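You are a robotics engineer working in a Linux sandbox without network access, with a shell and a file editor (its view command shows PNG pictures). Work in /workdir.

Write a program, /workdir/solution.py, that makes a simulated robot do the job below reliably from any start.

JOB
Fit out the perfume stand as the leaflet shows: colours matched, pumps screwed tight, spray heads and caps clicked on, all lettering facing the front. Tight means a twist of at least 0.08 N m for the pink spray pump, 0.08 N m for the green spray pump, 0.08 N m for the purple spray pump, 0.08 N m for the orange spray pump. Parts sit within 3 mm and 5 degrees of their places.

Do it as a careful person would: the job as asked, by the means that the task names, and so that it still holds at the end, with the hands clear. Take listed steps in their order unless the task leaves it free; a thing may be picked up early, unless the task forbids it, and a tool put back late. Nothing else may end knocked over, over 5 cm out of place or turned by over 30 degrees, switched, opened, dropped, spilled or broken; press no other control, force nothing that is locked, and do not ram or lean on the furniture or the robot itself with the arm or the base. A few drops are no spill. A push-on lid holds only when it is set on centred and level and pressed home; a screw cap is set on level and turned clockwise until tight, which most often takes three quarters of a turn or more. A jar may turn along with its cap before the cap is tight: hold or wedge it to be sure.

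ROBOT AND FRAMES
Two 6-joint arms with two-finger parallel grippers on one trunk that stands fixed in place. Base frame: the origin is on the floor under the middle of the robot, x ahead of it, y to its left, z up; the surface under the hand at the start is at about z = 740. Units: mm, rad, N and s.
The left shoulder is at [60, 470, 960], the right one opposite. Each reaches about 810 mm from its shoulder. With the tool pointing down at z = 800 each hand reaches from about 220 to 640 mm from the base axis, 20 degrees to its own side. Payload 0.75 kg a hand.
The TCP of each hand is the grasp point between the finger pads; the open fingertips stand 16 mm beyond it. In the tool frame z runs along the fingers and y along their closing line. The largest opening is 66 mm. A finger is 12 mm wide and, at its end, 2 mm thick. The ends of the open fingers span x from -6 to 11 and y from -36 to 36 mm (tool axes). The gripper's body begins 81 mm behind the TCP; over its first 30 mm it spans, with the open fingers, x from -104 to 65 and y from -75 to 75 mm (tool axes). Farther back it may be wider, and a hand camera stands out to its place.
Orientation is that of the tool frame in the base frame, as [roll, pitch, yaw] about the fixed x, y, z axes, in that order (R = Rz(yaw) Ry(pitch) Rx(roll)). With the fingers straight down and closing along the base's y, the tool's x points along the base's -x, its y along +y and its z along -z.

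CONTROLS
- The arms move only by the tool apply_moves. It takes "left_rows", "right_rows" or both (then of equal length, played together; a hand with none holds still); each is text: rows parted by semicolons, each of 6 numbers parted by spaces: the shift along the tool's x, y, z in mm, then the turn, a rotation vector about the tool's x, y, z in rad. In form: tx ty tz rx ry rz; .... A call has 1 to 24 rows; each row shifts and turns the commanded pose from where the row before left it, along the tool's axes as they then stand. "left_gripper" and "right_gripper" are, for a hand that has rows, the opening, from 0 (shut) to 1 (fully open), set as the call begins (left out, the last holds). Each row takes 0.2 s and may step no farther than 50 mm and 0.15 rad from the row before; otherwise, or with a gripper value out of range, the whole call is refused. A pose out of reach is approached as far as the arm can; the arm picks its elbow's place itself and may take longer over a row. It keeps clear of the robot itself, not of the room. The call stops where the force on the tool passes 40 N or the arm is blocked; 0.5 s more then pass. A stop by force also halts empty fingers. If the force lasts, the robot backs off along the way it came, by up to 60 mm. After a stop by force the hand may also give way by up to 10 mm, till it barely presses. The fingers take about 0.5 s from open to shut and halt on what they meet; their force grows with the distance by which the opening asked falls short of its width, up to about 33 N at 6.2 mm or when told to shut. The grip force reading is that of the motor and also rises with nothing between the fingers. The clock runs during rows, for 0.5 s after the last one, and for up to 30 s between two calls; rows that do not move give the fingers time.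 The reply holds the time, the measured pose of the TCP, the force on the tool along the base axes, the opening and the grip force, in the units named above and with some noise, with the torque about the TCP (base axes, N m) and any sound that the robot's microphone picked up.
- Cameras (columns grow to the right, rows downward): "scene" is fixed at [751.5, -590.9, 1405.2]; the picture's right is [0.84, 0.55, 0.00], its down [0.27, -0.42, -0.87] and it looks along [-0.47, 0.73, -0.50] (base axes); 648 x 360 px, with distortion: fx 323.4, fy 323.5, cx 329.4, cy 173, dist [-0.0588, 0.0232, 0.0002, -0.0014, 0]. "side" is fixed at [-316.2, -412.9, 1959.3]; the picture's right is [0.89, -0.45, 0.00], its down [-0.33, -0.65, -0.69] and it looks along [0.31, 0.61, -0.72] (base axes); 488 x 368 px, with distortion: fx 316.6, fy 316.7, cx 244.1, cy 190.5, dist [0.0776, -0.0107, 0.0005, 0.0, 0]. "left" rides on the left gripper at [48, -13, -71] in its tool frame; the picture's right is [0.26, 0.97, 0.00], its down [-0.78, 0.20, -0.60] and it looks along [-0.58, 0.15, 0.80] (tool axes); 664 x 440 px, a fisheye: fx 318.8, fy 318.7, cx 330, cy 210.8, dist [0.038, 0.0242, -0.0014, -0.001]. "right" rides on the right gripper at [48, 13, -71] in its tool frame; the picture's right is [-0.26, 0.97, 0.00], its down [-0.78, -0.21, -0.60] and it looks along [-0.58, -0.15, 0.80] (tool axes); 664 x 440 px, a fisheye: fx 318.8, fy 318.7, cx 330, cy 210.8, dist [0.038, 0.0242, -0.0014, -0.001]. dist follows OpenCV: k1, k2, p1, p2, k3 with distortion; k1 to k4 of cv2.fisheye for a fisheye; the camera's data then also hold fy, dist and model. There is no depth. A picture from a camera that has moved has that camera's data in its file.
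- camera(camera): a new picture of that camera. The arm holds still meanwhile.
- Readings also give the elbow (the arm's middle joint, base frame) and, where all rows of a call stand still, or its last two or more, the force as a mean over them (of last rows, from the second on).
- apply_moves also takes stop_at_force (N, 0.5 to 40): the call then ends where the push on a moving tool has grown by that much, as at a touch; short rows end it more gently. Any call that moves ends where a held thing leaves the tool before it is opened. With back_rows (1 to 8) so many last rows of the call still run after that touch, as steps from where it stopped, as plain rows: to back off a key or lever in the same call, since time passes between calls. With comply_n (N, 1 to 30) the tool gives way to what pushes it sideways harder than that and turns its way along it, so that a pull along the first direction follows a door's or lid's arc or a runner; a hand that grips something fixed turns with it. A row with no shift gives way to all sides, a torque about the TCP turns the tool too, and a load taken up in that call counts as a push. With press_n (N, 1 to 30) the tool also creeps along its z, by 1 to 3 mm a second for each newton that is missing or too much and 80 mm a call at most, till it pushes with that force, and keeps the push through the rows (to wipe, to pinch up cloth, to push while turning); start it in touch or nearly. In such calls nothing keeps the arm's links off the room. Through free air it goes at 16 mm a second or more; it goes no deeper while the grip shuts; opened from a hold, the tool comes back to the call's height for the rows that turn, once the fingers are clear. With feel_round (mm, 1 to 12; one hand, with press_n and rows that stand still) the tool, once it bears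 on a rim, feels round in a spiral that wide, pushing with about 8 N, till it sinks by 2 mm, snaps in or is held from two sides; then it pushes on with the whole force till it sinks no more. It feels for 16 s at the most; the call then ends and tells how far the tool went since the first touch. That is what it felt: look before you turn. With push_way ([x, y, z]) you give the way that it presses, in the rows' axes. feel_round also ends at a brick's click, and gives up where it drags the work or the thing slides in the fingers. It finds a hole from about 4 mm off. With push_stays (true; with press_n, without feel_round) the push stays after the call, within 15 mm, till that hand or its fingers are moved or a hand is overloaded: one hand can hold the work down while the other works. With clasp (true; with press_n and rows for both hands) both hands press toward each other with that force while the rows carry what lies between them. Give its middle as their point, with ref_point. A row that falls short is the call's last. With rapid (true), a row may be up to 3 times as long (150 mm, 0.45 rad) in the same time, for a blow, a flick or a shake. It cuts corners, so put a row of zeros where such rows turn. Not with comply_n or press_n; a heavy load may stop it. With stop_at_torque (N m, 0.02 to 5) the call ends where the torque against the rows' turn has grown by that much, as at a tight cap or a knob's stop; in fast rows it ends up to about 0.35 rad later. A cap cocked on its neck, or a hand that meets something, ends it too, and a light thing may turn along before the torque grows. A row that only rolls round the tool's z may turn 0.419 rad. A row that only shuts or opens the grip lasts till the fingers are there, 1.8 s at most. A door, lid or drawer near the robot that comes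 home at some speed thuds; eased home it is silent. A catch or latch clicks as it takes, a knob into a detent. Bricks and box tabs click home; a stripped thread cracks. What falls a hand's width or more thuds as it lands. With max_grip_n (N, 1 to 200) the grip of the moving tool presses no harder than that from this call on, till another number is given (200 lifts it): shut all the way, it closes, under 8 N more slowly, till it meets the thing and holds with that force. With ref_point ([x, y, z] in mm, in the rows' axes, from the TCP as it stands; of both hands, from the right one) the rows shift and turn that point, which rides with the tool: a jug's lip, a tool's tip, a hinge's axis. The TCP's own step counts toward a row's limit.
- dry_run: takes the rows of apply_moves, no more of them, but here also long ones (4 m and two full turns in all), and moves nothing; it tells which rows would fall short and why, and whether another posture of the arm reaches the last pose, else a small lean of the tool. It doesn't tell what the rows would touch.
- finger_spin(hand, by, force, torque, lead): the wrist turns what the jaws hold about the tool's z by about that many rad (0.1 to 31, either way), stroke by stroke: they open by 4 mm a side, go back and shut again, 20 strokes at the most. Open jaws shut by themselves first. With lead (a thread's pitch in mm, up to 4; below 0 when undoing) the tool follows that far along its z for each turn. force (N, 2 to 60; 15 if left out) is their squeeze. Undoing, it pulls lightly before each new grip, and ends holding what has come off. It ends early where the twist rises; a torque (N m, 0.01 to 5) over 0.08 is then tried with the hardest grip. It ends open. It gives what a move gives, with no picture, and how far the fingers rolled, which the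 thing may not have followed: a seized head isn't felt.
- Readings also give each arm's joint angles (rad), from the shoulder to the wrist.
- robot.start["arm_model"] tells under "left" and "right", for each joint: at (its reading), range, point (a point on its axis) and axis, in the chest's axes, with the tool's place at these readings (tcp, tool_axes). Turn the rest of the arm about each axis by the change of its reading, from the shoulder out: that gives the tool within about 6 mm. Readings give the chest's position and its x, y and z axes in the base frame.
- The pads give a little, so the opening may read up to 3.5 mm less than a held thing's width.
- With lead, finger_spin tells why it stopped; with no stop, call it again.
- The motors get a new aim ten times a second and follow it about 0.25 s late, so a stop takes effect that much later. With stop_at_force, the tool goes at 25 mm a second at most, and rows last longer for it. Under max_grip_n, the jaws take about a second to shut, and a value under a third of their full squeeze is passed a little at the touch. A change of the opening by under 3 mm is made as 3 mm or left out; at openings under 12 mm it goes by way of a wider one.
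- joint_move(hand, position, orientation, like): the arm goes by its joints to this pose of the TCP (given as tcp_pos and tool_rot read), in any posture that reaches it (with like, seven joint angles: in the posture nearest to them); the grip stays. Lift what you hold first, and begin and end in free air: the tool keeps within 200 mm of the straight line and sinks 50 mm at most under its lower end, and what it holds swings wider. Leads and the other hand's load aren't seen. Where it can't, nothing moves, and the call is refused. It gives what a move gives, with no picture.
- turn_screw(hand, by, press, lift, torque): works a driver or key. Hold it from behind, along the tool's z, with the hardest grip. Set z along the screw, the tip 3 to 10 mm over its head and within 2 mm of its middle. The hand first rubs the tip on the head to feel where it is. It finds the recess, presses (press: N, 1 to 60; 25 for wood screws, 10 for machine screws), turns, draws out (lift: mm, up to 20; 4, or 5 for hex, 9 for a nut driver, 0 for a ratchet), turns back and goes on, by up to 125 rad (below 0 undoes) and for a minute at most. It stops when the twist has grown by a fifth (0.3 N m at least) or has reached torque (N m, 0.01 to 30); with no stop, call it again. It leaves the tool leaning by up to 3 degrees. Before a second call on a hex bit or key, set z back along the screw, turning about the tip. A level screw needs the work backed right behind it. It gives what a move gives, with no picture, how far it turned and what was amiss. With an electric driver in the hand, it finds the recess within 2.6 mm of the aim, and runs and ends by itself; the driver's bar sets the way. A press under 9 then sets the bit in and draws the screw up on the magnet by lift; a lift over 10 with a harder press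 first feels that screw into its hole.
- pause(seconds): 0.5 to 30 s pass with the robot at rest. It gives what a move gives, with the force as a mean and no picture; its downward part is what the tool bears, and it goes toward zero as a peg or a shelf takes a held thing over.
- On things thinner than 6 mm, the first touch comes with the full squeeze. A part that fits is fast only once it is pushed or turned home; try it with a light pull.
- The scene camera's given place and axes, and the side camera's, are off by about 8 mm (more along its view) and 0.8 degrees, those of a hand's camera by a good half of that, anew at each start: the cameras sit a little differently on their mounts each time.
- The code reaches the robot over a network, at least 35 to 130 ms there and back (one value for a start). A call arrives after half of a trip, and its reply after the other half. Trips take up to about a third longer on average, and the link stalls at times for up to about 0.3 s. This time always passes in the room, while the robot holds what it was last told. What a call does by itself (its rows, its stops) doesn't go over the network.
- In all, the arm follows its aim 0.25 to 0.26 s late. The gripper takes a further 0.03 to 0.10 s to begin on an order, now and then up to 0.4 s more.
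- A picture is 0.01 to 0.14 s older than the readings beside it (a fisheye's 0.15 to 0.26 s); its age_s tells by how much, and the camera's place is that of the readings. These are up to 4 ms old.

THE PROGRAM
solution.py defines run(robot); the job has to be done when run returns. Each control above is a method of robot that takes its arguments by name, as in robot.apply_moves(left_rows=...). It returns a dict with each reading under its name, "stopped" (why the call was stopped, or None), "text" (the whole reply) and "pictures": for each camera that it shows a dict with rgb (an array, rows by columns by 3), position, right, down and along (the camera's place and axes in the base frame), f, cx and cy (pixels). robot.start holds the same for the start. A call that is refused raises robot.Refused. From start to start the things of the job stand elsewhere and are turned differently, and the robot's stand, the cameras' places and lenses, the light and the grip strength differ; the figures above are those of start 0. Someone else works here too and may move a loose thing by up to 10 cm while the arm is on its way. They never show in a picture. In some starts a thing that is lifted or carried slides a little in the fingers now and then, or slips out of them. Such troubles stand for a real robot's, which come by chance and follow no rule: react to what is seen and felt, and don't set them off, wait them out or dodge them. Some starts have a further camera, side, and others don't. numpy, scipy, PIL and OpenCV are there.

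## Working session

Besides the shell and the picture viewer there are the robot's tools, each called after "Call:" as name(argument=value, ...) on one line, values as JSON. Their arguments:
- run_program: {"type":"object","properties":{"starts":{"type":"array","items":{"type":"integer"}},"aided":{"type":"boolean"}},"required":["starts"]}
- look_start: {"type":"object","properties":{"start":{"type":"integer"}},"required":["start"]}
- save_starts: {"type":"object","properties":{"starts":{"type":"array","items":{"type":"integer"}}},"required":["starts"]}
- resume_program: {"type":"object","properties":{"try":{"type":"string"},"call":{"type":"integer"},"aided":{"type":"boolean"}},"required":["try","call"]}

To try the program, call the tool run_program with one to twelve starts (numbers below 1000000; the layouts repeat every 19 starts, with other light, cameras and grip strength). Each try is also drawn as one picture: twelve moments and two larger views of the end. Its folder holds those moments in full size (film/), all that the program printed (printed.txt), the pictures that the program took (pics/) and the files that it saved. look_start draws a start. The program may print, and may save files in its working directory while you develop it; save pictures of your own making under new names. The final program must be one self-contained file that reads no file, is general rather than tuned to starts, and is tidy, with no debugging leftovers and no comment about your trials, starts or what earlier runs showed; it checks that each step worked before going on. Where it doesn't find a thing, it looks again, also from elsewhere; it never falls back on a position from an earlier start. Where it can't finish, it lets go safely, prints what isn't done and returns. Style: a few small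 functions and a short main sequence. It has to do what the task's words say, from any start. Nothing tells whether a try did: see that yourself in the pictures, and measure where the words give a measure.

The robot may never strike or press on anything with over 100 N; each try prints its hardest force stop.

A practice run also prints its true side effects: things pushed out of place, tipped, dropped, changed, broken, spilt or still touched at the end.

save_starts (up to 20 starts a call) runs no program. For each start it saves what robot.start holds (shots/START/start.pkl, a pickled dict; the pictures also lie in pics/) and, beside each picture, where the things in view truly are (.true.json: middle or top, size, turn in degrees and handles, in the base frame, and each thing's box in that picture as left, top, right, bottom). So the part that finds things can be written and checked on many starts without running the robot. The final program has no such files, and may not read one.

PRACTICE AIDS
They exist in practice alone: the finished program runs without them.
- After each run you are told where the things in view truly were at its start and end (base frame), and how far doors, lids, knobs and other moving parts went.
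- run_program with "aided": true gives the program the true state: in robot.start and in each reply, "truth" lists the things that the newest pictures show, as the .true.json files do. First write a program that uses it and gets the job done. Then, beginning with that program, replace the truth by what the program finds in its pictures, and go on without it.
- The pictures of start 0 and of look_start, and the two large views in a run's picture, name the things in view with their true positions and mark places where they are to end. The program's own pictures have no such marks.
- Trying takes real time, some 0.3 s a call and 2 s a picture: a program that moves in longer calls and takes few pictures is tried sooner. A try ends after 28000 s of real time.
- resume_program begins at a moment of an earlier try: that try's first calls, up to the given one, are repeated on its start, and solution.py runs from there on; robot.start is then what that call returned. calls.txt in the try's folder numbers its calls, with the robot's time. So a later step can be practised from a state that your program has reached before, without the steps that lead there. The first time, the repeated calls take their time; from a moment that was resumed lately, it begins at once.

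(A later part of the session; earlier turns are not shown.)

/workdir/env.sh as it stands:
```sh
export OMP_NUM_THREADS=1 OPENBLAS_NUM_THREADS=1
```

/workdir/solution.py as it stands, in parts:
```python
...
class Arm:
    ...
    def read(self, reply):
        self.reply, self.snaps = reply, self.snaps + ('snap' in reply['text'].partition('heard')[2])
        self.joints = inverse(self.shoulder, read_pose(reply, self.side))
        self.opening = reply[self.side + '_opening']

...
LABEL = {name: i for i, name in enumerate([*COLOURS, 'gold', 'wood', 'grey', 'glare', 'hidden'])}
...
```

View /workdir/v/show.png

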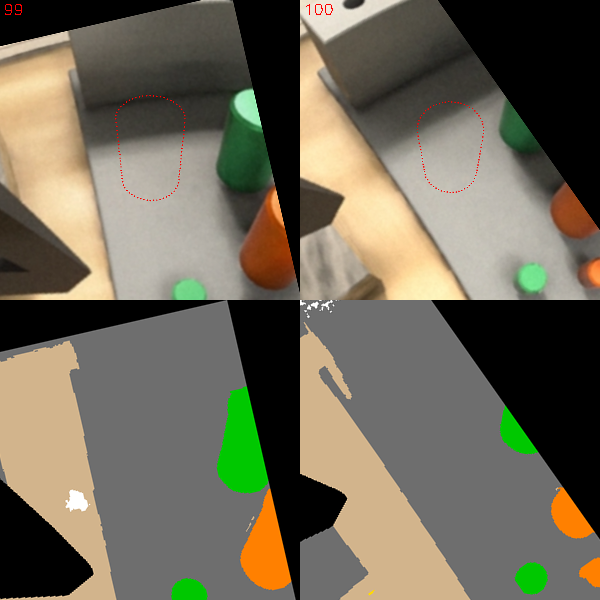

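```bash
cd /workdir && . ./env.sh && ls && cmp solution.py v/final_ctx15b.py && echo same && wc -l solution.py src/* && diff -r v/src_ctx15b src; cat build.sh; cat allsim.sh
```

```text
X_3_left.pkl
X_3_right.pkl
X_4_left.pkl
X_4_right.pkl
__pycache__
allsim.sh
base0.py
base1.py
build.sh
dev.py
dims.py
e.py
e1.py
e2.py
e3.py
e4.py
e5.py
ed.py
ends.py
env.sh
err.py
exp
fake.py
fingerfit.py
geo.py
kin.py
lay.py
lint.py
mc.py
mont.py
pics
runs
sfit.pkl
sfit.py
sheet.py
shots
show.py
sim.py
solution.py
src
start0
stat1.py
stat10.py
stat11.py
stat2.py
stat3.py
stat4.py
stat5.py
stat6.py
stat7.py
stat8.py
stat9.py
t1.py
t10.py
t100.py
t101.py
t11.py
t12.py
t13.py
t14.py
t15.py
t16.py
t17.py
t18.py
t19.py
t2.py
t20.py
t21.py
t22.py
t23.py
t24.py
t25.py
t26.py
t27.py
t28.py
t29.py
t3.py
t30.py
t31.py
t32.py
t33.py
t34.py
t35.py
t36.py
t37.py
t38.py
t39.py
t4.py
t40.py
t41.py
t42.py
t43.py
t44.py
t45.py
t46.py
t47.py
t48.py
t49.py
t5.py
t50.py
t51.py
t52.py
t53.py
t54.py
t55.py
t56.py
t57.py
t58.py
t59.py
t6.py
t60.py
t61.py
t62.py
t63.py
t64.py
t65.py
t66.py
t67.py
t68.py
t69.py
t7.py
t70.py
t71.py
t72.py
t73.py
t74.py
t75.py
t76.py
t77.py
t78.py
t79.py
t8.py
t80.py
t81.py
t82.py
t83.py
t84.py
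t85.py
t86.py
t87.py
t88.py
t89.py
t9.py
t90.py
t91.py
t92.py
t93.py
t94.py
t95.py
t96.py
t97.py
t98.py
t99.py
top.py
tr.sh
truth.py
v
same
  1938 solution.py
    79 src/a_geom.py
   196 src/b_arm.py
   162 src/c_view.py
   108 src/d_stand.py
   157 src/e_parts.py
   278 src/f_find.py
   130 src/g_plan.py
   186 src/h_bench.py
   224 src/i_watch.py
   398 src/j_work.py
    51 src/k_main.py
  3907 total
diff -r v/src_ctx15b/i_watch.py src/i_watch.py
30a31
>             notice_moves(bench, views[:5])
73c74
<     """Marks as lost the loose parts in whose places the pictures show nothing."""
---
>     """Marks as lost the loose parts in whose places most of the pictures show nothing."""
77,81c78,82
<             near = [view.past(in_front(view, part, bench.furniture())) for view in views
<                     if norm(view.eye[:3, 3] - part.middle()) < 300]
<             counts = votes(near, points).sum(1) / len(points)
<             if counts[LABEL['wood']] + counts[LABEL['grey']] > 1.5 and counts[LABEL[part.colour]] < 0.02:
<                 note('gone', part.name, counts)
---
>             shares = [votes([view.past(in_front(view, part, bench.furniture()))], points).mean(1) for view in views
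>                       if norm(view.eye[:3, 3] - part.middle()) < 300]
>             empty = sum(share[LABEL['wood']] + share[LABEL['grey']] > 0.75 and share[LABEL[part.colour]] < 0.02 for share in shares)
>             if empty > max(1, sum(share[LABEL[part.colour]] > 0.3 for share in shares)):
>                 note('gone', part.name, empty, len(shares))
diff -r v/src_ctx15b/j_work.py src/j_work.py
65c65,68
<     """For each arm and grasp, the cost at each of a place's poses. A hand that leans far seldom gets a part to click."""
---
>     """For each arm and grasp, the cost at each of a place's poses.
> 
>     A hand that leans far seldom gets a part to click, and sees little of a seat. After a mishap it keeps more upright.
>     """
70c73,74
<     return (costs + 10 * (len(place.forces) > 1) * (tools[:, 2, 2] > -0.55)).reshape(len(arms), len(grasps), -1)
---
>     upright = 0.8 if part.mishaps and place.entry and part.kind != 'pump' else 0.55 * (len(place.forces) > 1)
>     return (costs + 10 * (-tools[:, 2, 2] < upright)).reshape(len(arms), len(grasps), -1)
#!/bin/sh
# build.sh final | dev [extra files]
cd /workdir
if [ "$1" = final ]; then cat src/*.py | grep -v -E '^\s*(note\(|DBG\.)' > solution.py
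else shift; cat src/*.py exp/log.py "$@" > solution.py; fi
python -m py_compile solution.py && wc -l solution.py
#!/bin/sh
# allsim.sh mode "list1" "list2"
cd /workdir; . ./env.sh
timeout 570 python sim.py $1 $2 > v/o1.txt 2>&1 & timeout 570 python sim.py $1 $3 > v/o2.txt 2>&1; wait
cat v/o1.txt v/o2.txt | grep -v "Not done: nothing" | sed "s/('finger hits', '\(green\|purple\) cap')//" | cut -c1-260 | uniq -c
```

```bash
cd /workdir && cat src/i_watch.py src/j_work.py src/k_main.py
```

```text
# ---------------------------------------------------------------- keeping track of the things

def identify(bench, views, parts, low=WORKSPACE[0], high=WORKSPACE[1]):
    """Looks for parts in pictures, and tells which way round they are."""
    known = {None: [solid for solid in bench.fixtures if solid[:, 2].max() > RACK_TOP + 1]}
    for part in bench.parts.values():
        known.setdefault(part.colour, []).extend([] if part in parts else part.solids())
    find_parts(views, parts, known, low, high)
    for part in parts:
        if part.pose is not None:
            turn_right_way(views, part, bench.solids(part))
            part.last, part.inspected = part.pose, False
        note('identify', part.name, None if part.pose is None else (part.pose[:3, 3], part.pose[:3, 2]), part.evidence)


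def search(bench, wanted=None):
    """Looks for each lost part from several sides: where it was last, or by its like, and then all over the table."""
    for part in bench.parts.values():
        if part.pose is None and (part is wanted or not part.searches):
            part.searches += 1
            like = [other.last for other in bench.parts.values() if other.kind == part.kind and other.last is not None]
            centre = np.r_[(np.mean(like or [bench.stand], 0) if part.last is None else part.last)[:2, 3], STAND_TOP]
            stations = np.roll(STATIONS, part.searches + part.mishaps // 2, 0)[[0, 1, 3, 4, 6]]
            views = bench.circle(bench.nearest_arm(centre), centre, stations)
            identify(bench, views, [part], centre - 160, centre + 160)
            if part.pose is None:
                views += [view for arm in bench.arms for view in bench.overview(arm, 1040 - 13 * (part.searches % 6))]
                identify(bench, views, [part])
            notice_moves(bench, views[:5])


def lose(part, why):
    part.pose, part.fitted = None, False
    raise Trouble('the %s %s' % (part.name, why))


def look_at(bench, part, pose):
    """A picture that shows where a pose has a part's mark, as squarely as a hand can manage; or None."""
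    points, facing, room, options = carry(pose, part.mark.points), pose[:3, :3] @ part.mark.facing, bench.room(part), []
    spot = points.mean(0)
    points = np.vstack([spot + 12 * RING[::4], spot + 1.3 * (points[::3] - spot)])
    for bearing, out, up in itertools.product(rad(np.arange(0, 360, 30)), (70, 120, 170), (130, 190)):
        eye = spot + up * Z - out * np.array([np.cos(bearing), np.sin(bearing), 0])
        sharpness = unit(eye - spot) @ facing / norm(eye - spot)
        if sharpness > 0.0012 and room.gap(room.tight, np.eye(4), np.linspace(spot, eye, 30)[1:]) > 0:
            for arm, turn, lean in itertools.product(bench.arms, rad([0, -45, 45]), (0, 20, 40)):
                tool = leaning(arm, eye, lean) @ down(bearing + turn) @ shift(*-arm.mount()[:3, 3])
                if arm.reaches(tool, 0.04) and bench.share_seen(arm, tool, points) == 1:
                    options.append((sharpness * (1 if arm in bench.out else 0.6) - 1e-5 * lean, arm, tool))
    options.sort(key=lambda option: -option[0])
    for arm in dict.fromkeys(arm for _, arm, _ in options):
        view = bench.look(arm, [tool for _, other, tool in options if other is arm])
        if view:
            return view


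def inspect(bench, part):
    """Looks at a part from more sides while it is not clear which way round it is."""
    tried = []
    while not part.inspected:
        rivals = [pose for pose, evidence in zip(part.alike(), part.evidence) if evidence > part.evidence[0] - 0.7]
        untried = [pose for pose in rivals if not any(np.allclose(pose, other, atol=0.1) for other in tried)]
        part.inspected = len(rivals) == 1 or not untried
        if not part.inspected:
            tried.append(untried[0])
            view = look_at(bench, part, untried[0])
            turn_right_way([view] if view else [], part, bench.solids(part))
            note('inspect', part.name, bool(view), part.evidence)


def notice_moves(bench, views):
    """Marks as lost the loose parts in whose places most of the pictures show nothing."""
    for part in bench.parts.values():
        if part.pose is not None and not part.fitted and part is not bench.held:
            points = part.middle() + 0.6 * (carry(part.pose, part.body[::5]) - part.middle())
            shares = [votes([view.past(in_front(view, part, bench.furniture()))], points).mean(1) for view in views
                      if norm(view.eye[:3, 3] - part.middle()) < 300]
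            empty = sum(share[LABEL['wood']] + share[LABEL['grey']] > 0.75 and share[LABEL[part.colour]] < 0.02 for share in shares)
            if empty > max(1, sum(share[LABEL[part.colour]] > 0.3 for share in shares)):
                note('gone', part.name, empty, len(shares))
                part.pose = None


def locate(bench, part, views):
    """Measures a loose part in close pictures. Tells whether it lies quite otherwise than it seemed to."""
    others = [view.past(in_front(view, part, bench.solids(part))) for view in views]
    pose, hits = refine(others, part, part.pose)
    if part.kind == 'bottle' and pose[2, 2] < 0.5:  # From afar, its label may have been taken for its end.
        fits = [refine(others, part, turned @ shift(z=slide))
                for turned in reversals(part, part.pose) for slide in range(-24, 25, 12)]
        pose = max([(pose, 1.1 * hits)] + fits, key=lambda found: found[1])[0]
    note('locate', part.name, pose[:3, 3] - part.pose[:3, 3], np.degrees(turn_of(pose @ inv(part.pose))), resemblance(others, part, pose))
    if resemblance(others, part, pose) < 0.7:
        lose(part, 'is not where it was')
    mistaken = norm(pose[:3, 3] - part.pose[:3, 3]) > 15
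    part.pose = part.last = pose
    if mistaken:
        part.evidence, part.inspected = expectation(part), False
    notice_moves(bench, views)
    return turn_right_way(views, part, bench.solids(part)) or mistaken


def measure_hold(bench, views):
    """Measures how the held part sits between the fingers. Gives how far it has moved there: infinite if it is not found."""
    part, before, downward = bench.held, bench.hold, unit(views[0].arm.tool()[2, :3] * [-1, 0, -1])
    if views[0].opening < part.handle.width - 3 and not bench.slid:
        bench.slid, bench.hold = True, shift(*(part.handle.height / 2 + 2) * downward) @ before
        raise Trouble('the %s has slid to the fingertips' % part.name)
    if bench.slid or part.kind in PLATE_FORMS:  # The camera sees little of the plate, which tells less than the grasp does.
        return 0
    alike = bench.solids(*[other for other in bench.parts.values() if other.colour != part.colour or other is part])
    in_hand = [view.past(alike) for view in views]
    for view in in_hand:
        view.eye = view.arm.mount()
    axes, fits = frame(np.column_stack([np.cross(Y, downward), Y, downward]), (PAD, 0, part.handle.depth)), []
    for drop, tilt in itertools.product((0, 4, 8), rad([0, -12, 12])):
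        pose, edges = fit(part_edges(in_hand, part.colour, part.pieces), axes @ frame(tilt * Y, drop * Z) @ inv(axes) @ before,
                          [0.01, 0.04, 0.01, 0.7, 0.4, 2], (10, 6, 4, 2, 2), axes)
        fits.append((share_found(edges, 15) - 0.1 * bool(fits), pose, in_sight(edges)))
        if fits[0][0] > 0.6:
            break
    share, pose, _ = max(fits, key=lambda found: found[0])
    note('hold', part.name, (inv(axes) @ pose @ inv(before) @ axes)[:3, 3], np.degrees(turn_of(inv(axes) @ pose @ inv(before) @ axes)), np.round([f[0] for f in fits], 2), fits[0][2], views[0].opening)
    bench.hold = pose if share > 0.4 else before
    for view in views:
        view.load = [carry(view.arm.tool(view.joints) @ bench.hold, corners) for corners, _ in part.pieces]
    if share < 0.33 and fits[0][2] > 20:
        return np.inf
    return norm(carry(before, part.corners) - carry(bench.hold, part.corners), axis=1).max()


def stack_of(bench, colour):
    """The parts of a colour that are in the stand, from the bottom up."""
    return [part for part in bench.parts.values() if part.colour == colour and part.fitted]


def stack_edges(bench, views, colour):
    """The outline of a bottle in its pocket and of what is on it, in the frame of the stand."""
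    stack = stack_of(bench, colour)
    bottle, pieces = stack[0], [(block(15.9, 15.9, 20, 58.2, 1.3), True)] + (stack[0].pieces[1:] if len(stack) == 1 else [])
    for part in stack[1:]:
        height = carry(inv(bottle.pose), part.pose[:3, 3])[2]
        pieces = [(corners, paint) for corners, paint in pieces if corners[:, 2].min() < height - 3]
        pieces += [(corners + height * Z, paint) for corners, paint in part.top]
    clear = [view.past(view.load + in_front(view, bottle, bench.solids(bench.held, *stack))) for view in views]
    return part_edges(clear, colour, [(carry(POCKET[colour], corners), paint) for corners, paint in pieces])


def fit_stand(bench, views, guess):
    """Fits the stand with its bottles, and then its own edges where those leave them in sight. Gives its pose and the edges."""
    solids = [carry(guess @ inv(bench.stand), solid) if part.fitted else solid
              for part in bench.parts.values() if part is not bench.held for solid in part.solids()]
    own = stand_edges([view.past(solids + view.load) for view in views])
    models = [own] + [stack_edges(bench, views, colour) for colour in COLOURS if stack_of(bench, colour)]
    pose = fit(lambda moved, reach: [edges for model in models for edges in model(moved, reach)],
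               guess, [0.002, 0.002, 0.04, 4, 4, 1.5], (12, 8, 5, 3))[0]
    return fit(own, pose, [0.002, 0.002, 0.01, 1, 1, 1], (2, 2))


def measure_stand(bench, views):
    """Measures the stand in close pictures. Tells whether it is still about where it was."""
    pose, edges = fit_stand(bench, views, bench.stand)
    note('stand', pose[:3, 3] - bench.stand[:3, 3], np.degrees(turn_of(pose @ inv(bench.stand))), share_found(edges), sum(e.free.sum() for e in edges))
    if in_sight(edges) > 40 and share_found(edges) < 0.35:
        find_stand_again(bench)
        return False
    bench.shift_stand(frame(yaw_of(pose) * Z, pose[:3, 3]))
    return True


def find_stand_again(bench):
    """Looks for the stand round its last place. Gives the pictures."""
    centre, arm = bench.stand[:3, 3], next(iter(bench.out))
    views = bench.circle(arm if bench.held else bench.nearest_arm(centre), centre, STATIONS[::2])
    yaws = yaw_of(bench.stand) + rad(np.arange(-45, 46, 5))
    poses = [bench.stand] + [guess for view in views for guess in stand_guesses(view, centre, 120, yaws)[:3]]
    fits = [fit_stand(bench, views, guess) for guess in poses]
    pose, edges = max(fits, key=lambda found: sum(marks.hits().sum() for marks in found[1]))
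    note('stand again', pose[:3, 3] - centre, share_found(edges))
    if share_found(edges) > 0.4:
        bench.shift_stand(frame(yaw_of(pose) * Z, pose[:3, 3]))
    return views


def measure_stack(bench, views, colour):
    """Fits a bottle in the stand, with what is on it. Tells whether the top part is there, or None if it is hidden."""
    stack = stack_of(bench, colour)
    stand, edges = fit(stack_edges(bench, views, colour), bench.stand, [0.002, 0.002, 0.02, 1.5, 1.5, 1], (8, 6, 4, 3, 2, 2),
                       bench.stand @ POCKET[colour])
    change = stand @ POCKET[colour] @ inv(stack[0].pose)
    top = [marks for marks in edges if marks.points[:, 2].min() > (inv(stand) @ change @ stack[-1].pose)[2, 3] - 0.1]
    note('stack', stack[-1].name, (change @ stack[0].pose - stack[0].pose)[:3, 3], share_found(edges), share_found(top), sum(e.free.sum() for e in top))
    for part in stack if len(views) == 2 else []:
        part.pose = change @ part.pose
    return bool(share_found(top) > 0.25) if in_sight(top) > 12 else None


def confirm_stack(bench, views, colour):
    """Measures a stack. Its top part counts as lost if it is not locked on and further pictures do not show it either."""
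    top = stack_of(bench, colour)[-1]
    if measure_stack(bench, views, colour) is False:
        if not measure_stack(bench, find_stand_again(bench), colour) and (top.kind == 'bottle' or not top.done()):
            lose(top, 'is not in its seat')


def check_plate(bench, plate):
    """The name plate counts as loose again if its lettering is at the back, or if it slopes with one end on the stand."""
    view = look_at(bench, plate, plate.pose)
    views = [view] if view else bench.circle(bench.nearest_arm(plate.middle()), plate.middle(), STATIONS[1::2])
    counts = votes(views, carry(plate.pose, patch(range(-50, 51, 4), (13, 16, 19), 0))).sum(1)
    if counts[LABEL['gold']] + counts[LABEL['wood']] < 0.25 * counts[:-1].sum():
        lose(plate, 'is not in its slot')
    band = patch(range(-50, 51), np.arange(13, 38, 0.5), 0).reshape(101, -1, 3)

    def sharpness(slope):
        profiles = [np.log(view.from_above(carry(plate.pose @ frame(slope * Y), band))[0] + 10).mean(0) for view in views]
        return sum((np.diff(profile, axis=0) ** 2).sum() for profile in profiles)

    slope = max((0, 0.08, -0.08), key=sharpness)
    note('plate', len(views), counts / counts.sum(), [10 * sharpness(s) for s in (0, 0.08, -0.08)])
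    plate.pose = plate.pose @ frame(slope * Y, (-75 * slope, 0, 60 * abs(slope)))
    plate.fitted = not turn_right_way(views, plate, bench.solids(plate)) and not slope


# ---------------------------------------------------------------- carrying parts to their places

# A place: poses that are all the same to a part; how far above them it meets an opening and how far above them that
# guides it; and the forces that push it home. More than one force means that it has to click.
Place = collections.namedtuple('Place', 'poses entry guided forces')
SEATS = {'bottle': (0, 20, 20, [3]), 'pump': (63, 55, 18, [2]), 'head': (77.7, 6.5, 6.5, [9, 14, 19]),
         'cap': (59.9, 32, 13, [9, 14, 19]), 'plate': (-9, 27.7, 0, [3])}
NUDGES = ((0, 0), (0, 0), (0.8, 0.3), (-0.8, -0.3), (1.3, -0.5))
THREAD, PITCH, TIGHT = 3 * np.pi, 3.2, 0.12
PLATE_TIP = rad(11)
BRUSH = 9.0  # The slot lies so near the caps that the usual margin round the hand has to be given up there.


def spun(part, pose, rolls=(0, -10, 10)):
    """The poses that differ from this one only by a turn that does not matter."""
    if part.kind not in ROUND:
        return [pose]
    if abs(pose[2, 2]) > 0.97:
        return [pose @ frame(rad(spin) * Z) for spin in range(0, 360, 15)]
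    return [pose @ frame((np.arctan2(-pose[2, 0], pose[2, 1]) + roll) * Z) for roll in rad(rolls)]


def tipping(side):
    """The name plate goes in corner first. It is held near its upper end, and pivots there until it is level."""
    pivot = shift(side * PLATE_ASIDE, 0, HANDLES['plate'][0].height)
    return pivot @ frame(-side * PLATE_TIP * Y) @ inv(pivot)


def seat_of(bench, part):
    """Where a part belongs: in the stand, or on the bottle of its colour."""
    height, *way = SEATS[part.kind]
< truncated lines 258-364 >
... let_go(bench, arm):
    part = bench.held
    arm.relax()
    bench.held, part.pose = None, part.pose if part.fitted else arm.tool() @ bench.hold
    part.last, part.inspected = part.pose, False
    arm.grip(part.handle.width + (3.6 if part.kind == 'plate' and part.fitted else 2 * part.handle.spare))
    bench.rise(arm, 45)


def lower(bench, arm, place):
    """Lowers the held part into a place and pushes it home. Gives its pose there, or None."""
    part, pose = bench.held, place.poses[0]
    for _ in range(2):
        tool = shift(z=place.entry + 2) @ pose @ inv(bench.hold)
        bench.move(arm, shift(z=max(bench.clearance(tool, arm.opening, 0) - 10, 25)) @ tool, rest=1)
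        if measure_hold(bench, [bench.picture(arm)]) < 3:
            break
    heights, tool = carry(pose, part.corners)[:, 2], pose @ inv(bench.hold)
    tip = carry(bench.hold, part.corners[heights < heights.min() + 0.5].mean(0))
    miss = arm.descend(shift(z=place.entry + 2) @ tool, tip, 1 if place.entry else 3)
    if miss[2] > 7.5 or place.entry and norm(miss[:2]) > 2.5:
        return None
    return slot_in(bench, arm, place) if part.kind == 'plate' and place.entry else press_in(bench, arm, place, tip)


def press_in(bench, arm, place, tip):
    """Goes straight on down. A pump that is nearly home is never drawn back, as it would take its bottle along."""
    pose, forces, clicks, snaps = place.poses[0], place.forces, len(place.forces) > 1, arm.snaps
    tool, last, home = pose @ inv(bench.hold), 4.5 if clicks else 2, 16 if bench.held.kind == 'pump' else 3
    try:
        for height in np.r_[np.arange(place.entry - 5, last + 3, -12), last] if place.entry else []:
            point = tip if height > place.guided else bench.hold[:3, 3]
            spot = carry(tool if height > place.guided - 6 else arm.tool(), point)
            short = arm.glide(point, np.r_[spot[:2], carry(tool, point)[2] + height])[2]
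            if arm.snaps == snaps and short > (4.5 if clicks else 3) and height + short > home:
                forces = []
                break
        for force in forces:
            left = arm.push(tool[2, 3], force)
            if arm.snaps > snaps or not clicks and left < home:
                return pose
            if not -5 < left < 3:
                break
    except Blocked:
        if arm.snaps == snaps:
            raise
    arm.relax()
    return pose if arm.snaps > snaps else None


def slot_in(bench, arm, place):
    """Wags the name plate's low corner down into the slot, feels that it is in, and levels the plate against the slot's end."""
    pose, side = place.poses[0], np.sign(place.poses[0][2, 0])
    tool, grip, ahead = pose @ inv(bench.hold), bench.held.handle.depth * Z, -side * unit(pose[:3, 0] * [1, 1, 0])
    path = arm.straight(shift(*(place.entry - 13) * Z + ahead) @ tool, 1)
    path[:, 5] += 0.016 * np.arcsin(np.sin(np.linspace(0, 4 * np.pi, len(path) + 1)[1:]))
    arm.follow(path)
    note('wagged', carry(arm.tool(), grip) - carry(tool, grip))
    twists = [arm.roll(angle, 0.025) for angle in (0.04, -0.08, 0.04)]
    note('twists', twists)
    if twists[0] - twists[1] < 0.17:
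        pivot, sunk = shift(*grip), max(place.entry - arm.tool()[2, 3] + tool[2, 3], 0)
        bench.hold = pivot @ frame(side * sunk / (60 + PLATE_ASIDE) * bench.hold[:3, 1]) @ inv(pivot) @ bench.hold
        return None
    with contextlib.suppress(Blocked):  # A stiff, outstretched arm is stopped by the slot's end.
        arm.glide(grip, carry(tool, grip) + 11 * Z + 5 * ahead)
        if any(arm.glide(grip, carry(tool, grip) + 3 * Z + press * ahead)[2] < 4.5 for press in (4, 7)):
            arm.push(tool[2, 3], place.forces[0])
    bench.hold = inv(arm.tool()) @ pose @ inv(tipping(side))
    return arm.tool() @ bench.hold


def aim_off(part, tool, attempt):
    """How far to aim beside a seat. The camera sees a held head or cap a little too near, the more so from the side."""
    across = unit(tool[:3, 1] * [1, 1, 0])
    nearer = (0.4 + 1.4 * max(-tool[2, 0], 0)) * (part.kind in ('head', 'cap'))
    return np.add(NUDGES[attempt], (nearer, 0)) @ [np.cross(Z, across), across]


def seat(bench, arm, place):
    """Puts the held part into its seat, measuring the two afresh before each attempt."""
    part = bench.held
    for attempt in range(len(NUDGES)):
        before, tool = seat_of(bench, part).poses[0], place.poses[0] @ inv(bench.hold)
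        views = bench.look_along(arm, shift(z=0.3 * place.entry) @ tool)
        if measure_hold(bench, views) == np.inf and attempt:
            break
        steady = measure_stand(bench, views)
        if steady and part.kind in ROUND:
            confirm_stack(bench, views, part.colour)
        place = place._replace(poses=[seat_of(bench, part).poses[0] @ inv(before) @ place.poses[0]])
        if not steady:
            continue
        nudge = aim_off(part, tool, attempt)
        pose = lower(bench, arm, place._replace(poses=[shift(*nudge) @ place.poses[0]]))
        if pose is not None:
            part.pose, part.fitted, part.turned, part.tight = shift(*-nudge) @ pose, True, 0.0, False
            return let_go(bench, arm)
        arm.relax()
        bench.rise(arm)
    raise Trouble('the %s does not go into its seat' % part.name)


def set_down(bench, arm, place):
    """Sets the held part down at a rest. After several upsets, it is let go wherever it comes to bear on the table."""
    if lower(bench, arm, place) is None:
        if place.entry or bench.upsets < 2 and arm.tool()[2, 3] > (place.poses[0] @ inv(bench.hold))[2, 3] + 8:
            raise Trouble('the %s does not go into its rest' % bench.held.name)
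    let_go(bench, arm)


def transfer(bench, part):
    """Carries a part to its seat, or to a rest from which it gets there more easily."""
    inspect(bench, part)
    arm, grasp, place = plan(bench, part)
    final = any(np.allclose(place.poses[0], pose) for pose in seat_of(bench, part).poses)
    note('TRANSFER', part.name, arm.side, 'lean', np.degrees(np.arccos(-np.array([(p @ grasp)[2, 2] for p in (part.pose, place.poses[0])]).clip(-1, 1))), final, place.poses[0][:3, 3])
    if not final:
        pick(bench, arm, part, grasp)
        set_down(bench, arm, place)
    elif bench.ready_for(part):
        pick(bench, arm, part, grasp)
        seat(bench, arm, place)
        check_seat(bench, arm, part)


def hand_over(bench, giver, taker):
    """The taker grips the faces of the slab that the giver holds by its edges. Only the hand that then has it stays out."""
    part, handle = bench.held, HANDLES['plate'][0]
    meeting = frame(np.pi * (giver.sign < 0) * Z, (330, 0, 980)) @ frame(-np.pi / 4 * X)
    bench.move(giver, meeting @ inv(bench.hold), rest=2)
    pose = giver.tool() @ bench.hold @ PLATE_IN_SLAB
    grasps, extras = grasps_of('plate', handle)
    gaps = norm((pose @ grasps - giver.tool())[:, :3, 3], axis=1)
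    grasp = grasps[np.argmin(10 * extras + abs(taker.solve(pose @ grasps)[:, 5]) - gaps / 30)]
    bench.out.add(taker)
    with contextlib.suppress(Trouble):
        taker.grip(20)
        taker.follow(route(taker, pose @ grasp @ shift(z=-50), bench.room(), OPEN))
        taker.line(pose @ grasp, 5)
        note('meet', (inv(pose @ grasp) @ taker.tool())[:3, 3], np.degrees(turn_of(inv(pose @ grasp) @ taker.tool())))
        DBG.append(View(taker).index)
        taker.grip(0, 6, max_grip_n=handle.force)
    note('taken', taker.opening, giver.opening, taker.reply[taker.side + '_contact_force'])
    free = giver if 0.5 < taker.opening < 4.5 else taker
    if free is giver:
        part.take_form('plate')
        part.handle, bench.hold = handle, hold_of(taker, pose, grasp)
    free.grip(36)
    free.line(free.tool() @ shift(z=-50))
    bench.park(free)
    if free is taker:
        raise Trouble('the name plate was not passed on')


def stand_up(bench, slab):
    """Gets a name plate that has fallen flat to stand on its edge."""
    inspect(bench, slab)
    giver, grasp, _ = plan(bench, slab)
    taker = next(arm for arm in bench.arms if arm is not giver)
    note('STANDUP', giver.side, slab.pose[:3, 3], np.degrees(yaw_of(slab.pose)), np.degrees(slab.pose[2, :2]), slab.evidence)
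    pick(bench, giver, slab, grasp)
    hand_over(bench, giver, taker)
    put_aside(bench, taker)


def upright_grasp(bench, pump):
    """The arm and the tool pose that are most in line with a pump, with the wrist wound back. Mishaps bend the elbow more."""
    spot = carry(pump.pose, pump.handle.height * Z)
    for lean in range(15):
        for arm in sorted(bench.arms, key=lambda arm: norm(arm.shoulder - spot) - 100 * (arm in bench.out)):
            joints = arm.solve(leaning(arm, spot, lean) @ down() @ shift(z=-pump.handle.depth))
            tool = arm.tool(np.r_[joints[:5], -2.7])
            if arm.reaches(tool, 0.1) and arm.reaches(shift(z=45) @ tool) and joints[2] > 0.52 + 0.07 * min(pump.mishaps, 3):
                note('SCREW', pump.name, arm.side, lean)
                return arm, tool
    raise Trouble('no hand can turn the ' + pump.name)


def stroke(arm, pump):
    """Turns a pump on with the hardest grip, following its thread. Gives the angle, and the mean twist near its end."""
    angle = np.clip(THREAD + 0.55 - pump.turned if pump.turned < THREAD else 0.7 * (pump.turned - THREAD), 0.55, 5.3)
    sink = np.clip(THREAD - pump.turned, 0, angle) * PITCH / 2 / np.pi
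    squeeze(arm, pump, 200)
    begun = arm.joints[5]
    try:
        return angle, np.mean([arm.roll(angle - 0.34, 0.23, sink), arm.roll(0.17, 0.1), arm.roll(0.17, 0.1)])
    finally:
        share = (arm.joints[5] - begun) / angle
        pump.turned, pump.pose = pump.turned + share * angle, shift(z=-share * sink) @ pump.pose


def screw(bench, pump):
    """Turns a pump clockwise, stroke by stroke, until the fingers slip on it at their hardest grip."""
    arm, tool = upright_grasp(bench, pump)
    grasp = shift(*-pump.pose[:3, 3]) @ tool @ shift(-PAD * (THREAD < pump.turned < THREAD + 1.5))
    views = bench.look_along(arm, tool @ frame(2.7 * Z))
    if not measure_stand(bench, views):
        raise Trouble('the stand has been moved')
    confirm_stack(bench, views, pump.colour)
    reach_round(bench, arm, shift(*pump.pose[:3, 3]) @ grasp, pump)
    while True:
        angle, twist = stroke(arm, pump)
        tool = shift(*pump.pose[:3, 3]) @ grasp
        note('stroke', np.degrees(pump.turned), twist, arm.opening, arm.tool()[:3, 3] - tool[:3, 3], arm.reply['text'].partition('heard')[2])
        pump.tight = pump.turned > THREAD and twist > TIGHT
        arm.grip(31)
        if pump.turned > THREAD:
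            return bench.rise(arm, 45)
        arm.roll(-angle, 0.41)
        if norm(arm.tool()[:3, 3] - tool[:3, 3]) > 1.5:
            bench.rise(arm)
            reach_round(bench, arm, tool, pump)


def check_seat(bench, arm, part):
    """Looks at a part that has gone in without a click. A bottle with its label the wrong way counts as loose again."""
    if part.kind == 'plate':
        check_plate(bench, part)
    if part.kind == 'bottle':
        views = [bench.picture(arm)]
        if not measure_stack(bench, views, part.colour):
            views = bench.look_along(arm, shift(z=-30) @ arm.tool())
            measure_stand(bench, views)
            confirm_stack(bench, views, part.colour)
        part.evidence = np.array([0.3, 0, 0, 0])  # Its label has to be seen afresh.
        turn_right_way(views, part, bench.solids(part))
        inspect(bench, part)
        part.fitted = part.pose[:3, 1] @ bench.stand[:3, 1] > 0.9


def put_aside(bench, arm):
    """Sets the held part down nearby. If it has slid deep between the fingers, their tips may come down first."""
    part, room, chance = bench.held, bench.room(), np.random.default_rng(bench.upsets)
    rests = rests_for(bench, part, room)
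    for slid in (0, 5, 10, 20):
        grasp, options = inv(shift(z=slid) @ bench.hold)[None], []
        for place in rests:
            costs = place_costs([arm], part, part.handle, grasp, place, room)[0, 0]
            options += [(cost + norm(pose[:3, 3] - arm.tool()[:3, 3]) / 200 + (bench.upsets - 1) * chance.uniform(),
                         place._replace(poses=[pose])) for pose, cost in zip(place.poses, costs) if cost < np.inf]
        if options:
            return set_down(bench, arm, min(options, key=lambda option: option[0])[1])
    raise Trouble('there is no place to set the %s down' % part.name)


def recover(bench):
    """Frees the hand after a mishap: it rises clear, and sets down what it still holds, which then has to be found anew."""
    for arm in list(bench.out) if bench.upsets else []:
        part = bench.held
        arm.relax()
        arm.grip(0 if part else arm.opening + 10, 5)
        if part and arm.opening < min(part.handle.width / 2, 2.5):
            part.pose, part.last, bench.held = None, arm.tool() @ bench.hold, None
        bench.rise(arm, np.clip(920 - arm.tool()[2, 3], 0, 30))
        if bench.held:
            put_aside(bench, arm)
            part.pose = None
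    bench.upsets = 0


# ---------------------------------------------------------------- the job

def next_part(bench):
    """The part to work on, in the leaflet's order. One that gives trouble waits for the others of its kind.

    A pump that lies on its side is first laid in the open, while the empty stand leaves the hands more room.
    """
    left = [part for part in bench.parts.values() if not part.done() and part.mishaps < 8 and part.moves < 18]
    for part in left:
        if part.kind == 'pump' and part.moves == part.mishaps < 3 and part.pose is not None and part.pose[2, 2] < 0.5:
            return part
    return min(filter(bench.ready_for, left), key=lambda part: (STEPS.index(part.kind), part.mishaps // 2), default=None)


def work_on(bench, part):
    recover(bench)
    search(bench, part)
    if part.pose is None:
        raise Trouble('the %s is not to be seen' % part.name)
    (screw if part.fitted else stand_up if part.kind == 'slab' else transfer)(bench, part)


def withdraw(bench):
    recover(bench)
    for arm in bench.arms:
        bench.park(arm)


def attempt(bench, step, *arguments):
    """Does a step, and tells whether it worked."""
    try:
        step(bench, *arguments)
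        return True
    except (Trouble, bench.arms[0].robot.Refused, ValueError, IndexError, cv2.error) as trouble:
        note('TROUBLE', trouble, '' if isinstance(trouble, Trouble) else traceback.format_exc())
        print(trouble)
        bench.upsets += 1
        return False


def run(robot):
    bench = Bench(robot)
    surveyed = any(attempt(bench, survey) for _ in range(2))
    while surveyed and next_part(bench):
        part = next_part(bench)
        part.moves += 1
        part.mishaps += not attempt(bench, work_on, part)
    any(attempt(bench, withdraw) for _ in range(3))
    print('Not done:', ', '.join(part.name for part in bench.parts.values() if not part.done()) or 'nothing')
```

```bash
cd /workdir && . ./env.sh && python - <<'E'
import re
p='src/i_watch.py'
s=open(p).read()
old="""            empty = sum(share[LABEL['wood']] + share[LABEL['grey']] > 0.75 and share[LABEL[part.colour]] < 0.02 for share in shares)
"""
new="""            empty = sum(share[LABEL['wood']] + share[LABEL['grey']] > 0.75 and share[LABEL[part.colour]] < 0.02
                        for share in shares)
"""
assert old in s
open(p,'w').write(s.replace(old,new))
E
./allsim.sh q "11" "10"; ./build.sh final && python lint.py; cp solution.py v/final_ctx16a.py
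```

```text
      1 11 calls 675 views 127 sim s 1003 cpu 66 BAD [] WARN {}
      1 10 calls 634 views 124 sim s 920 cpu 58 BAD [] WARN {}
1944 solution.py
undefined set()
unused {'run', '__init__', '_'}
attrs never read set()
long outlines 26
long measure_hold 25
max line 130 over 130: 0
[]
```

```bash
cd /workdir && . ./env.sh && cat exp/log.py exp/lim.py; df -h /workdir | tail -1; du -sh runs; ./build.sh dev
```

```text
import pickle, traceback, time, os
np.set_printoptions(precision=2, suppress=True, linewidth=250)
DBG = []
DEV = {'views': [], 'log': [], 'calls': 0, 'time': 0, 'truth': {}, 'path': '.'}
def note(*a):
    if DBG and a[0] not in ('glide', 'lead'):
        DEV['log'].append(('DBG', list(DBG))); DBG.clear()
    DEV['log'].append((DEV['calls'], DEV['time'], len(DEV['views']), a))
    fmt = lambda x: '%.2f' % x if isinstance(x, (float, np.floating)) else '(' + ' '.join(map(fmt, x)) + ')' if isinstance(x, (tuple, list)) else str(x)
    with open(DEV['path'] + '/trace.txt', 'a') as f: f.write('c%d t%.0f v%d ' % (DEV['calls'], DEV['time'], len(DEV['views'])) + ' '.join(map(fmt, a)) + '\n')
LIMIT = 1e9
class TimeUp(BaseException): pass
class Spy:
    def __init__(s, robot): s.robot, s.start, s.Refused = robot, robot.start, robot.Refused
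    def apply_moves(s, **k):
        r = s.robot.apply_moves(**k); DEV['calls'] += 1; DEV['time'] = r['time']
        if r['time'] > LIMIT: raise TimeUp
        extra = [l for l in r['text'].split('\n') if l and not l.startswith(('time', 'left', 'right', 'chest', 'stops so far'))]
        if extra or r['stopped']: note('TEXT', r['stopped'], ' '.join(extra))
        DEV.setdefault('moves', []).append((DEV['calls'], k, {x: v for x, v in r.items() if x not in ('pictures', 'truth')}))
        return r
    def camera(s, **k):
        r = s.robot.camera(**k); DEV['calls'] += 1
        DEV['truth'] = {**DEV['truth'], **{t['name']: t for t in r.get('truth') or []}}
        return r
_view_init = View.__init__
def _init(self, arm, picture=None):
    picture = picture or arm.robot.camera(camera=arm.side)['pictures'][arm.side]
    _view_init(self, arm, picture)
    self.index = len(DEV['views']); b = DEV['bench']
    DEV['views'].append(dict(side=arm.side, joints=arm.joints, opening=arm.opening, errors=arm.errors.copy(), tag='survey' if b.floor > TABLE else 'work', time=DEV['time'],
        truth=DEV['truth'], stand=b.stand, hold=b.hold, held=b.held and b.held.name, poses={p.name: (p.pose, p.fitted) for p in b.parts.values()},
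        picture={**picture, 'rgb': cv2.imencode('.webp', picture['rgb'], [cv2.IMWRITE_WEBP_QUALITY, 97])[1]}))
View.__init__ = _init
_bench_init = Bench.__init__
def _binit(self, robot):
    _bench_init(self, robot); DEV['bench'] = self
Bench.__init__ = _binit
def dump(robot):
    b = DEV['bench']
    D = {k: v for k, v in DEV.items() if k != 'bench'}
    D.update(start=dict(robot.start), errors=[a.errors for a in b.arms], white=[a.white for a in b.arms], fixtures=b.fixtures, bare=b.bare, holes=b.holes)
    D['log'] = [x if x[0] == 'DBG' else (*x[:3], tuple(str(y) if isinstance(y, Exception) else y for y in x[3])) for x in D['log']]
    pickle.dump(D, open(DEV['path'] + '/dev.pkl', 'wb'))
_survey = survey
def survey(bench):
    _survey(bench); DEV['stand'] = bench.stand; note('SURVEYED', len(bench.bare), 'cpu', time.process_time())
_run = run
def run(robot):
    try: _run(Spy(robot))
    except TimeUp: note('TIME UP')
    except Exception: note('CRASH', traceback.format_exc()); raise
    finally:
        note('END', 'cpu', time.process_time(), [p.name for p in DEV['bench'].parts.values() if not p.done()]); dump(robot)
class _V:
    def ray(self, pixels):
        flat = (np.asarray(pixels, float) - self.centre) / self.focal / (1 + self.arm.errors[15])
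        angle = size = norm(flat, axis=-1, keepdims=True) + 1e-9
        for _ in range(8):
            angle = size / np.polyval(self.bend, angle ** 2)
        return np.concatenate([flat / size * np.sin(angle), np.cos(angle)], -1) @ self.eye[:3, :3].T

View.ray = _V.ray
def wrap(angle): return (angle + np.pi) % (2 * np.pi) - np.pi
LIMIT = 2200
/dev/vda        252G   14G   68G  18% /
12G	runs
2036 solution.py
```

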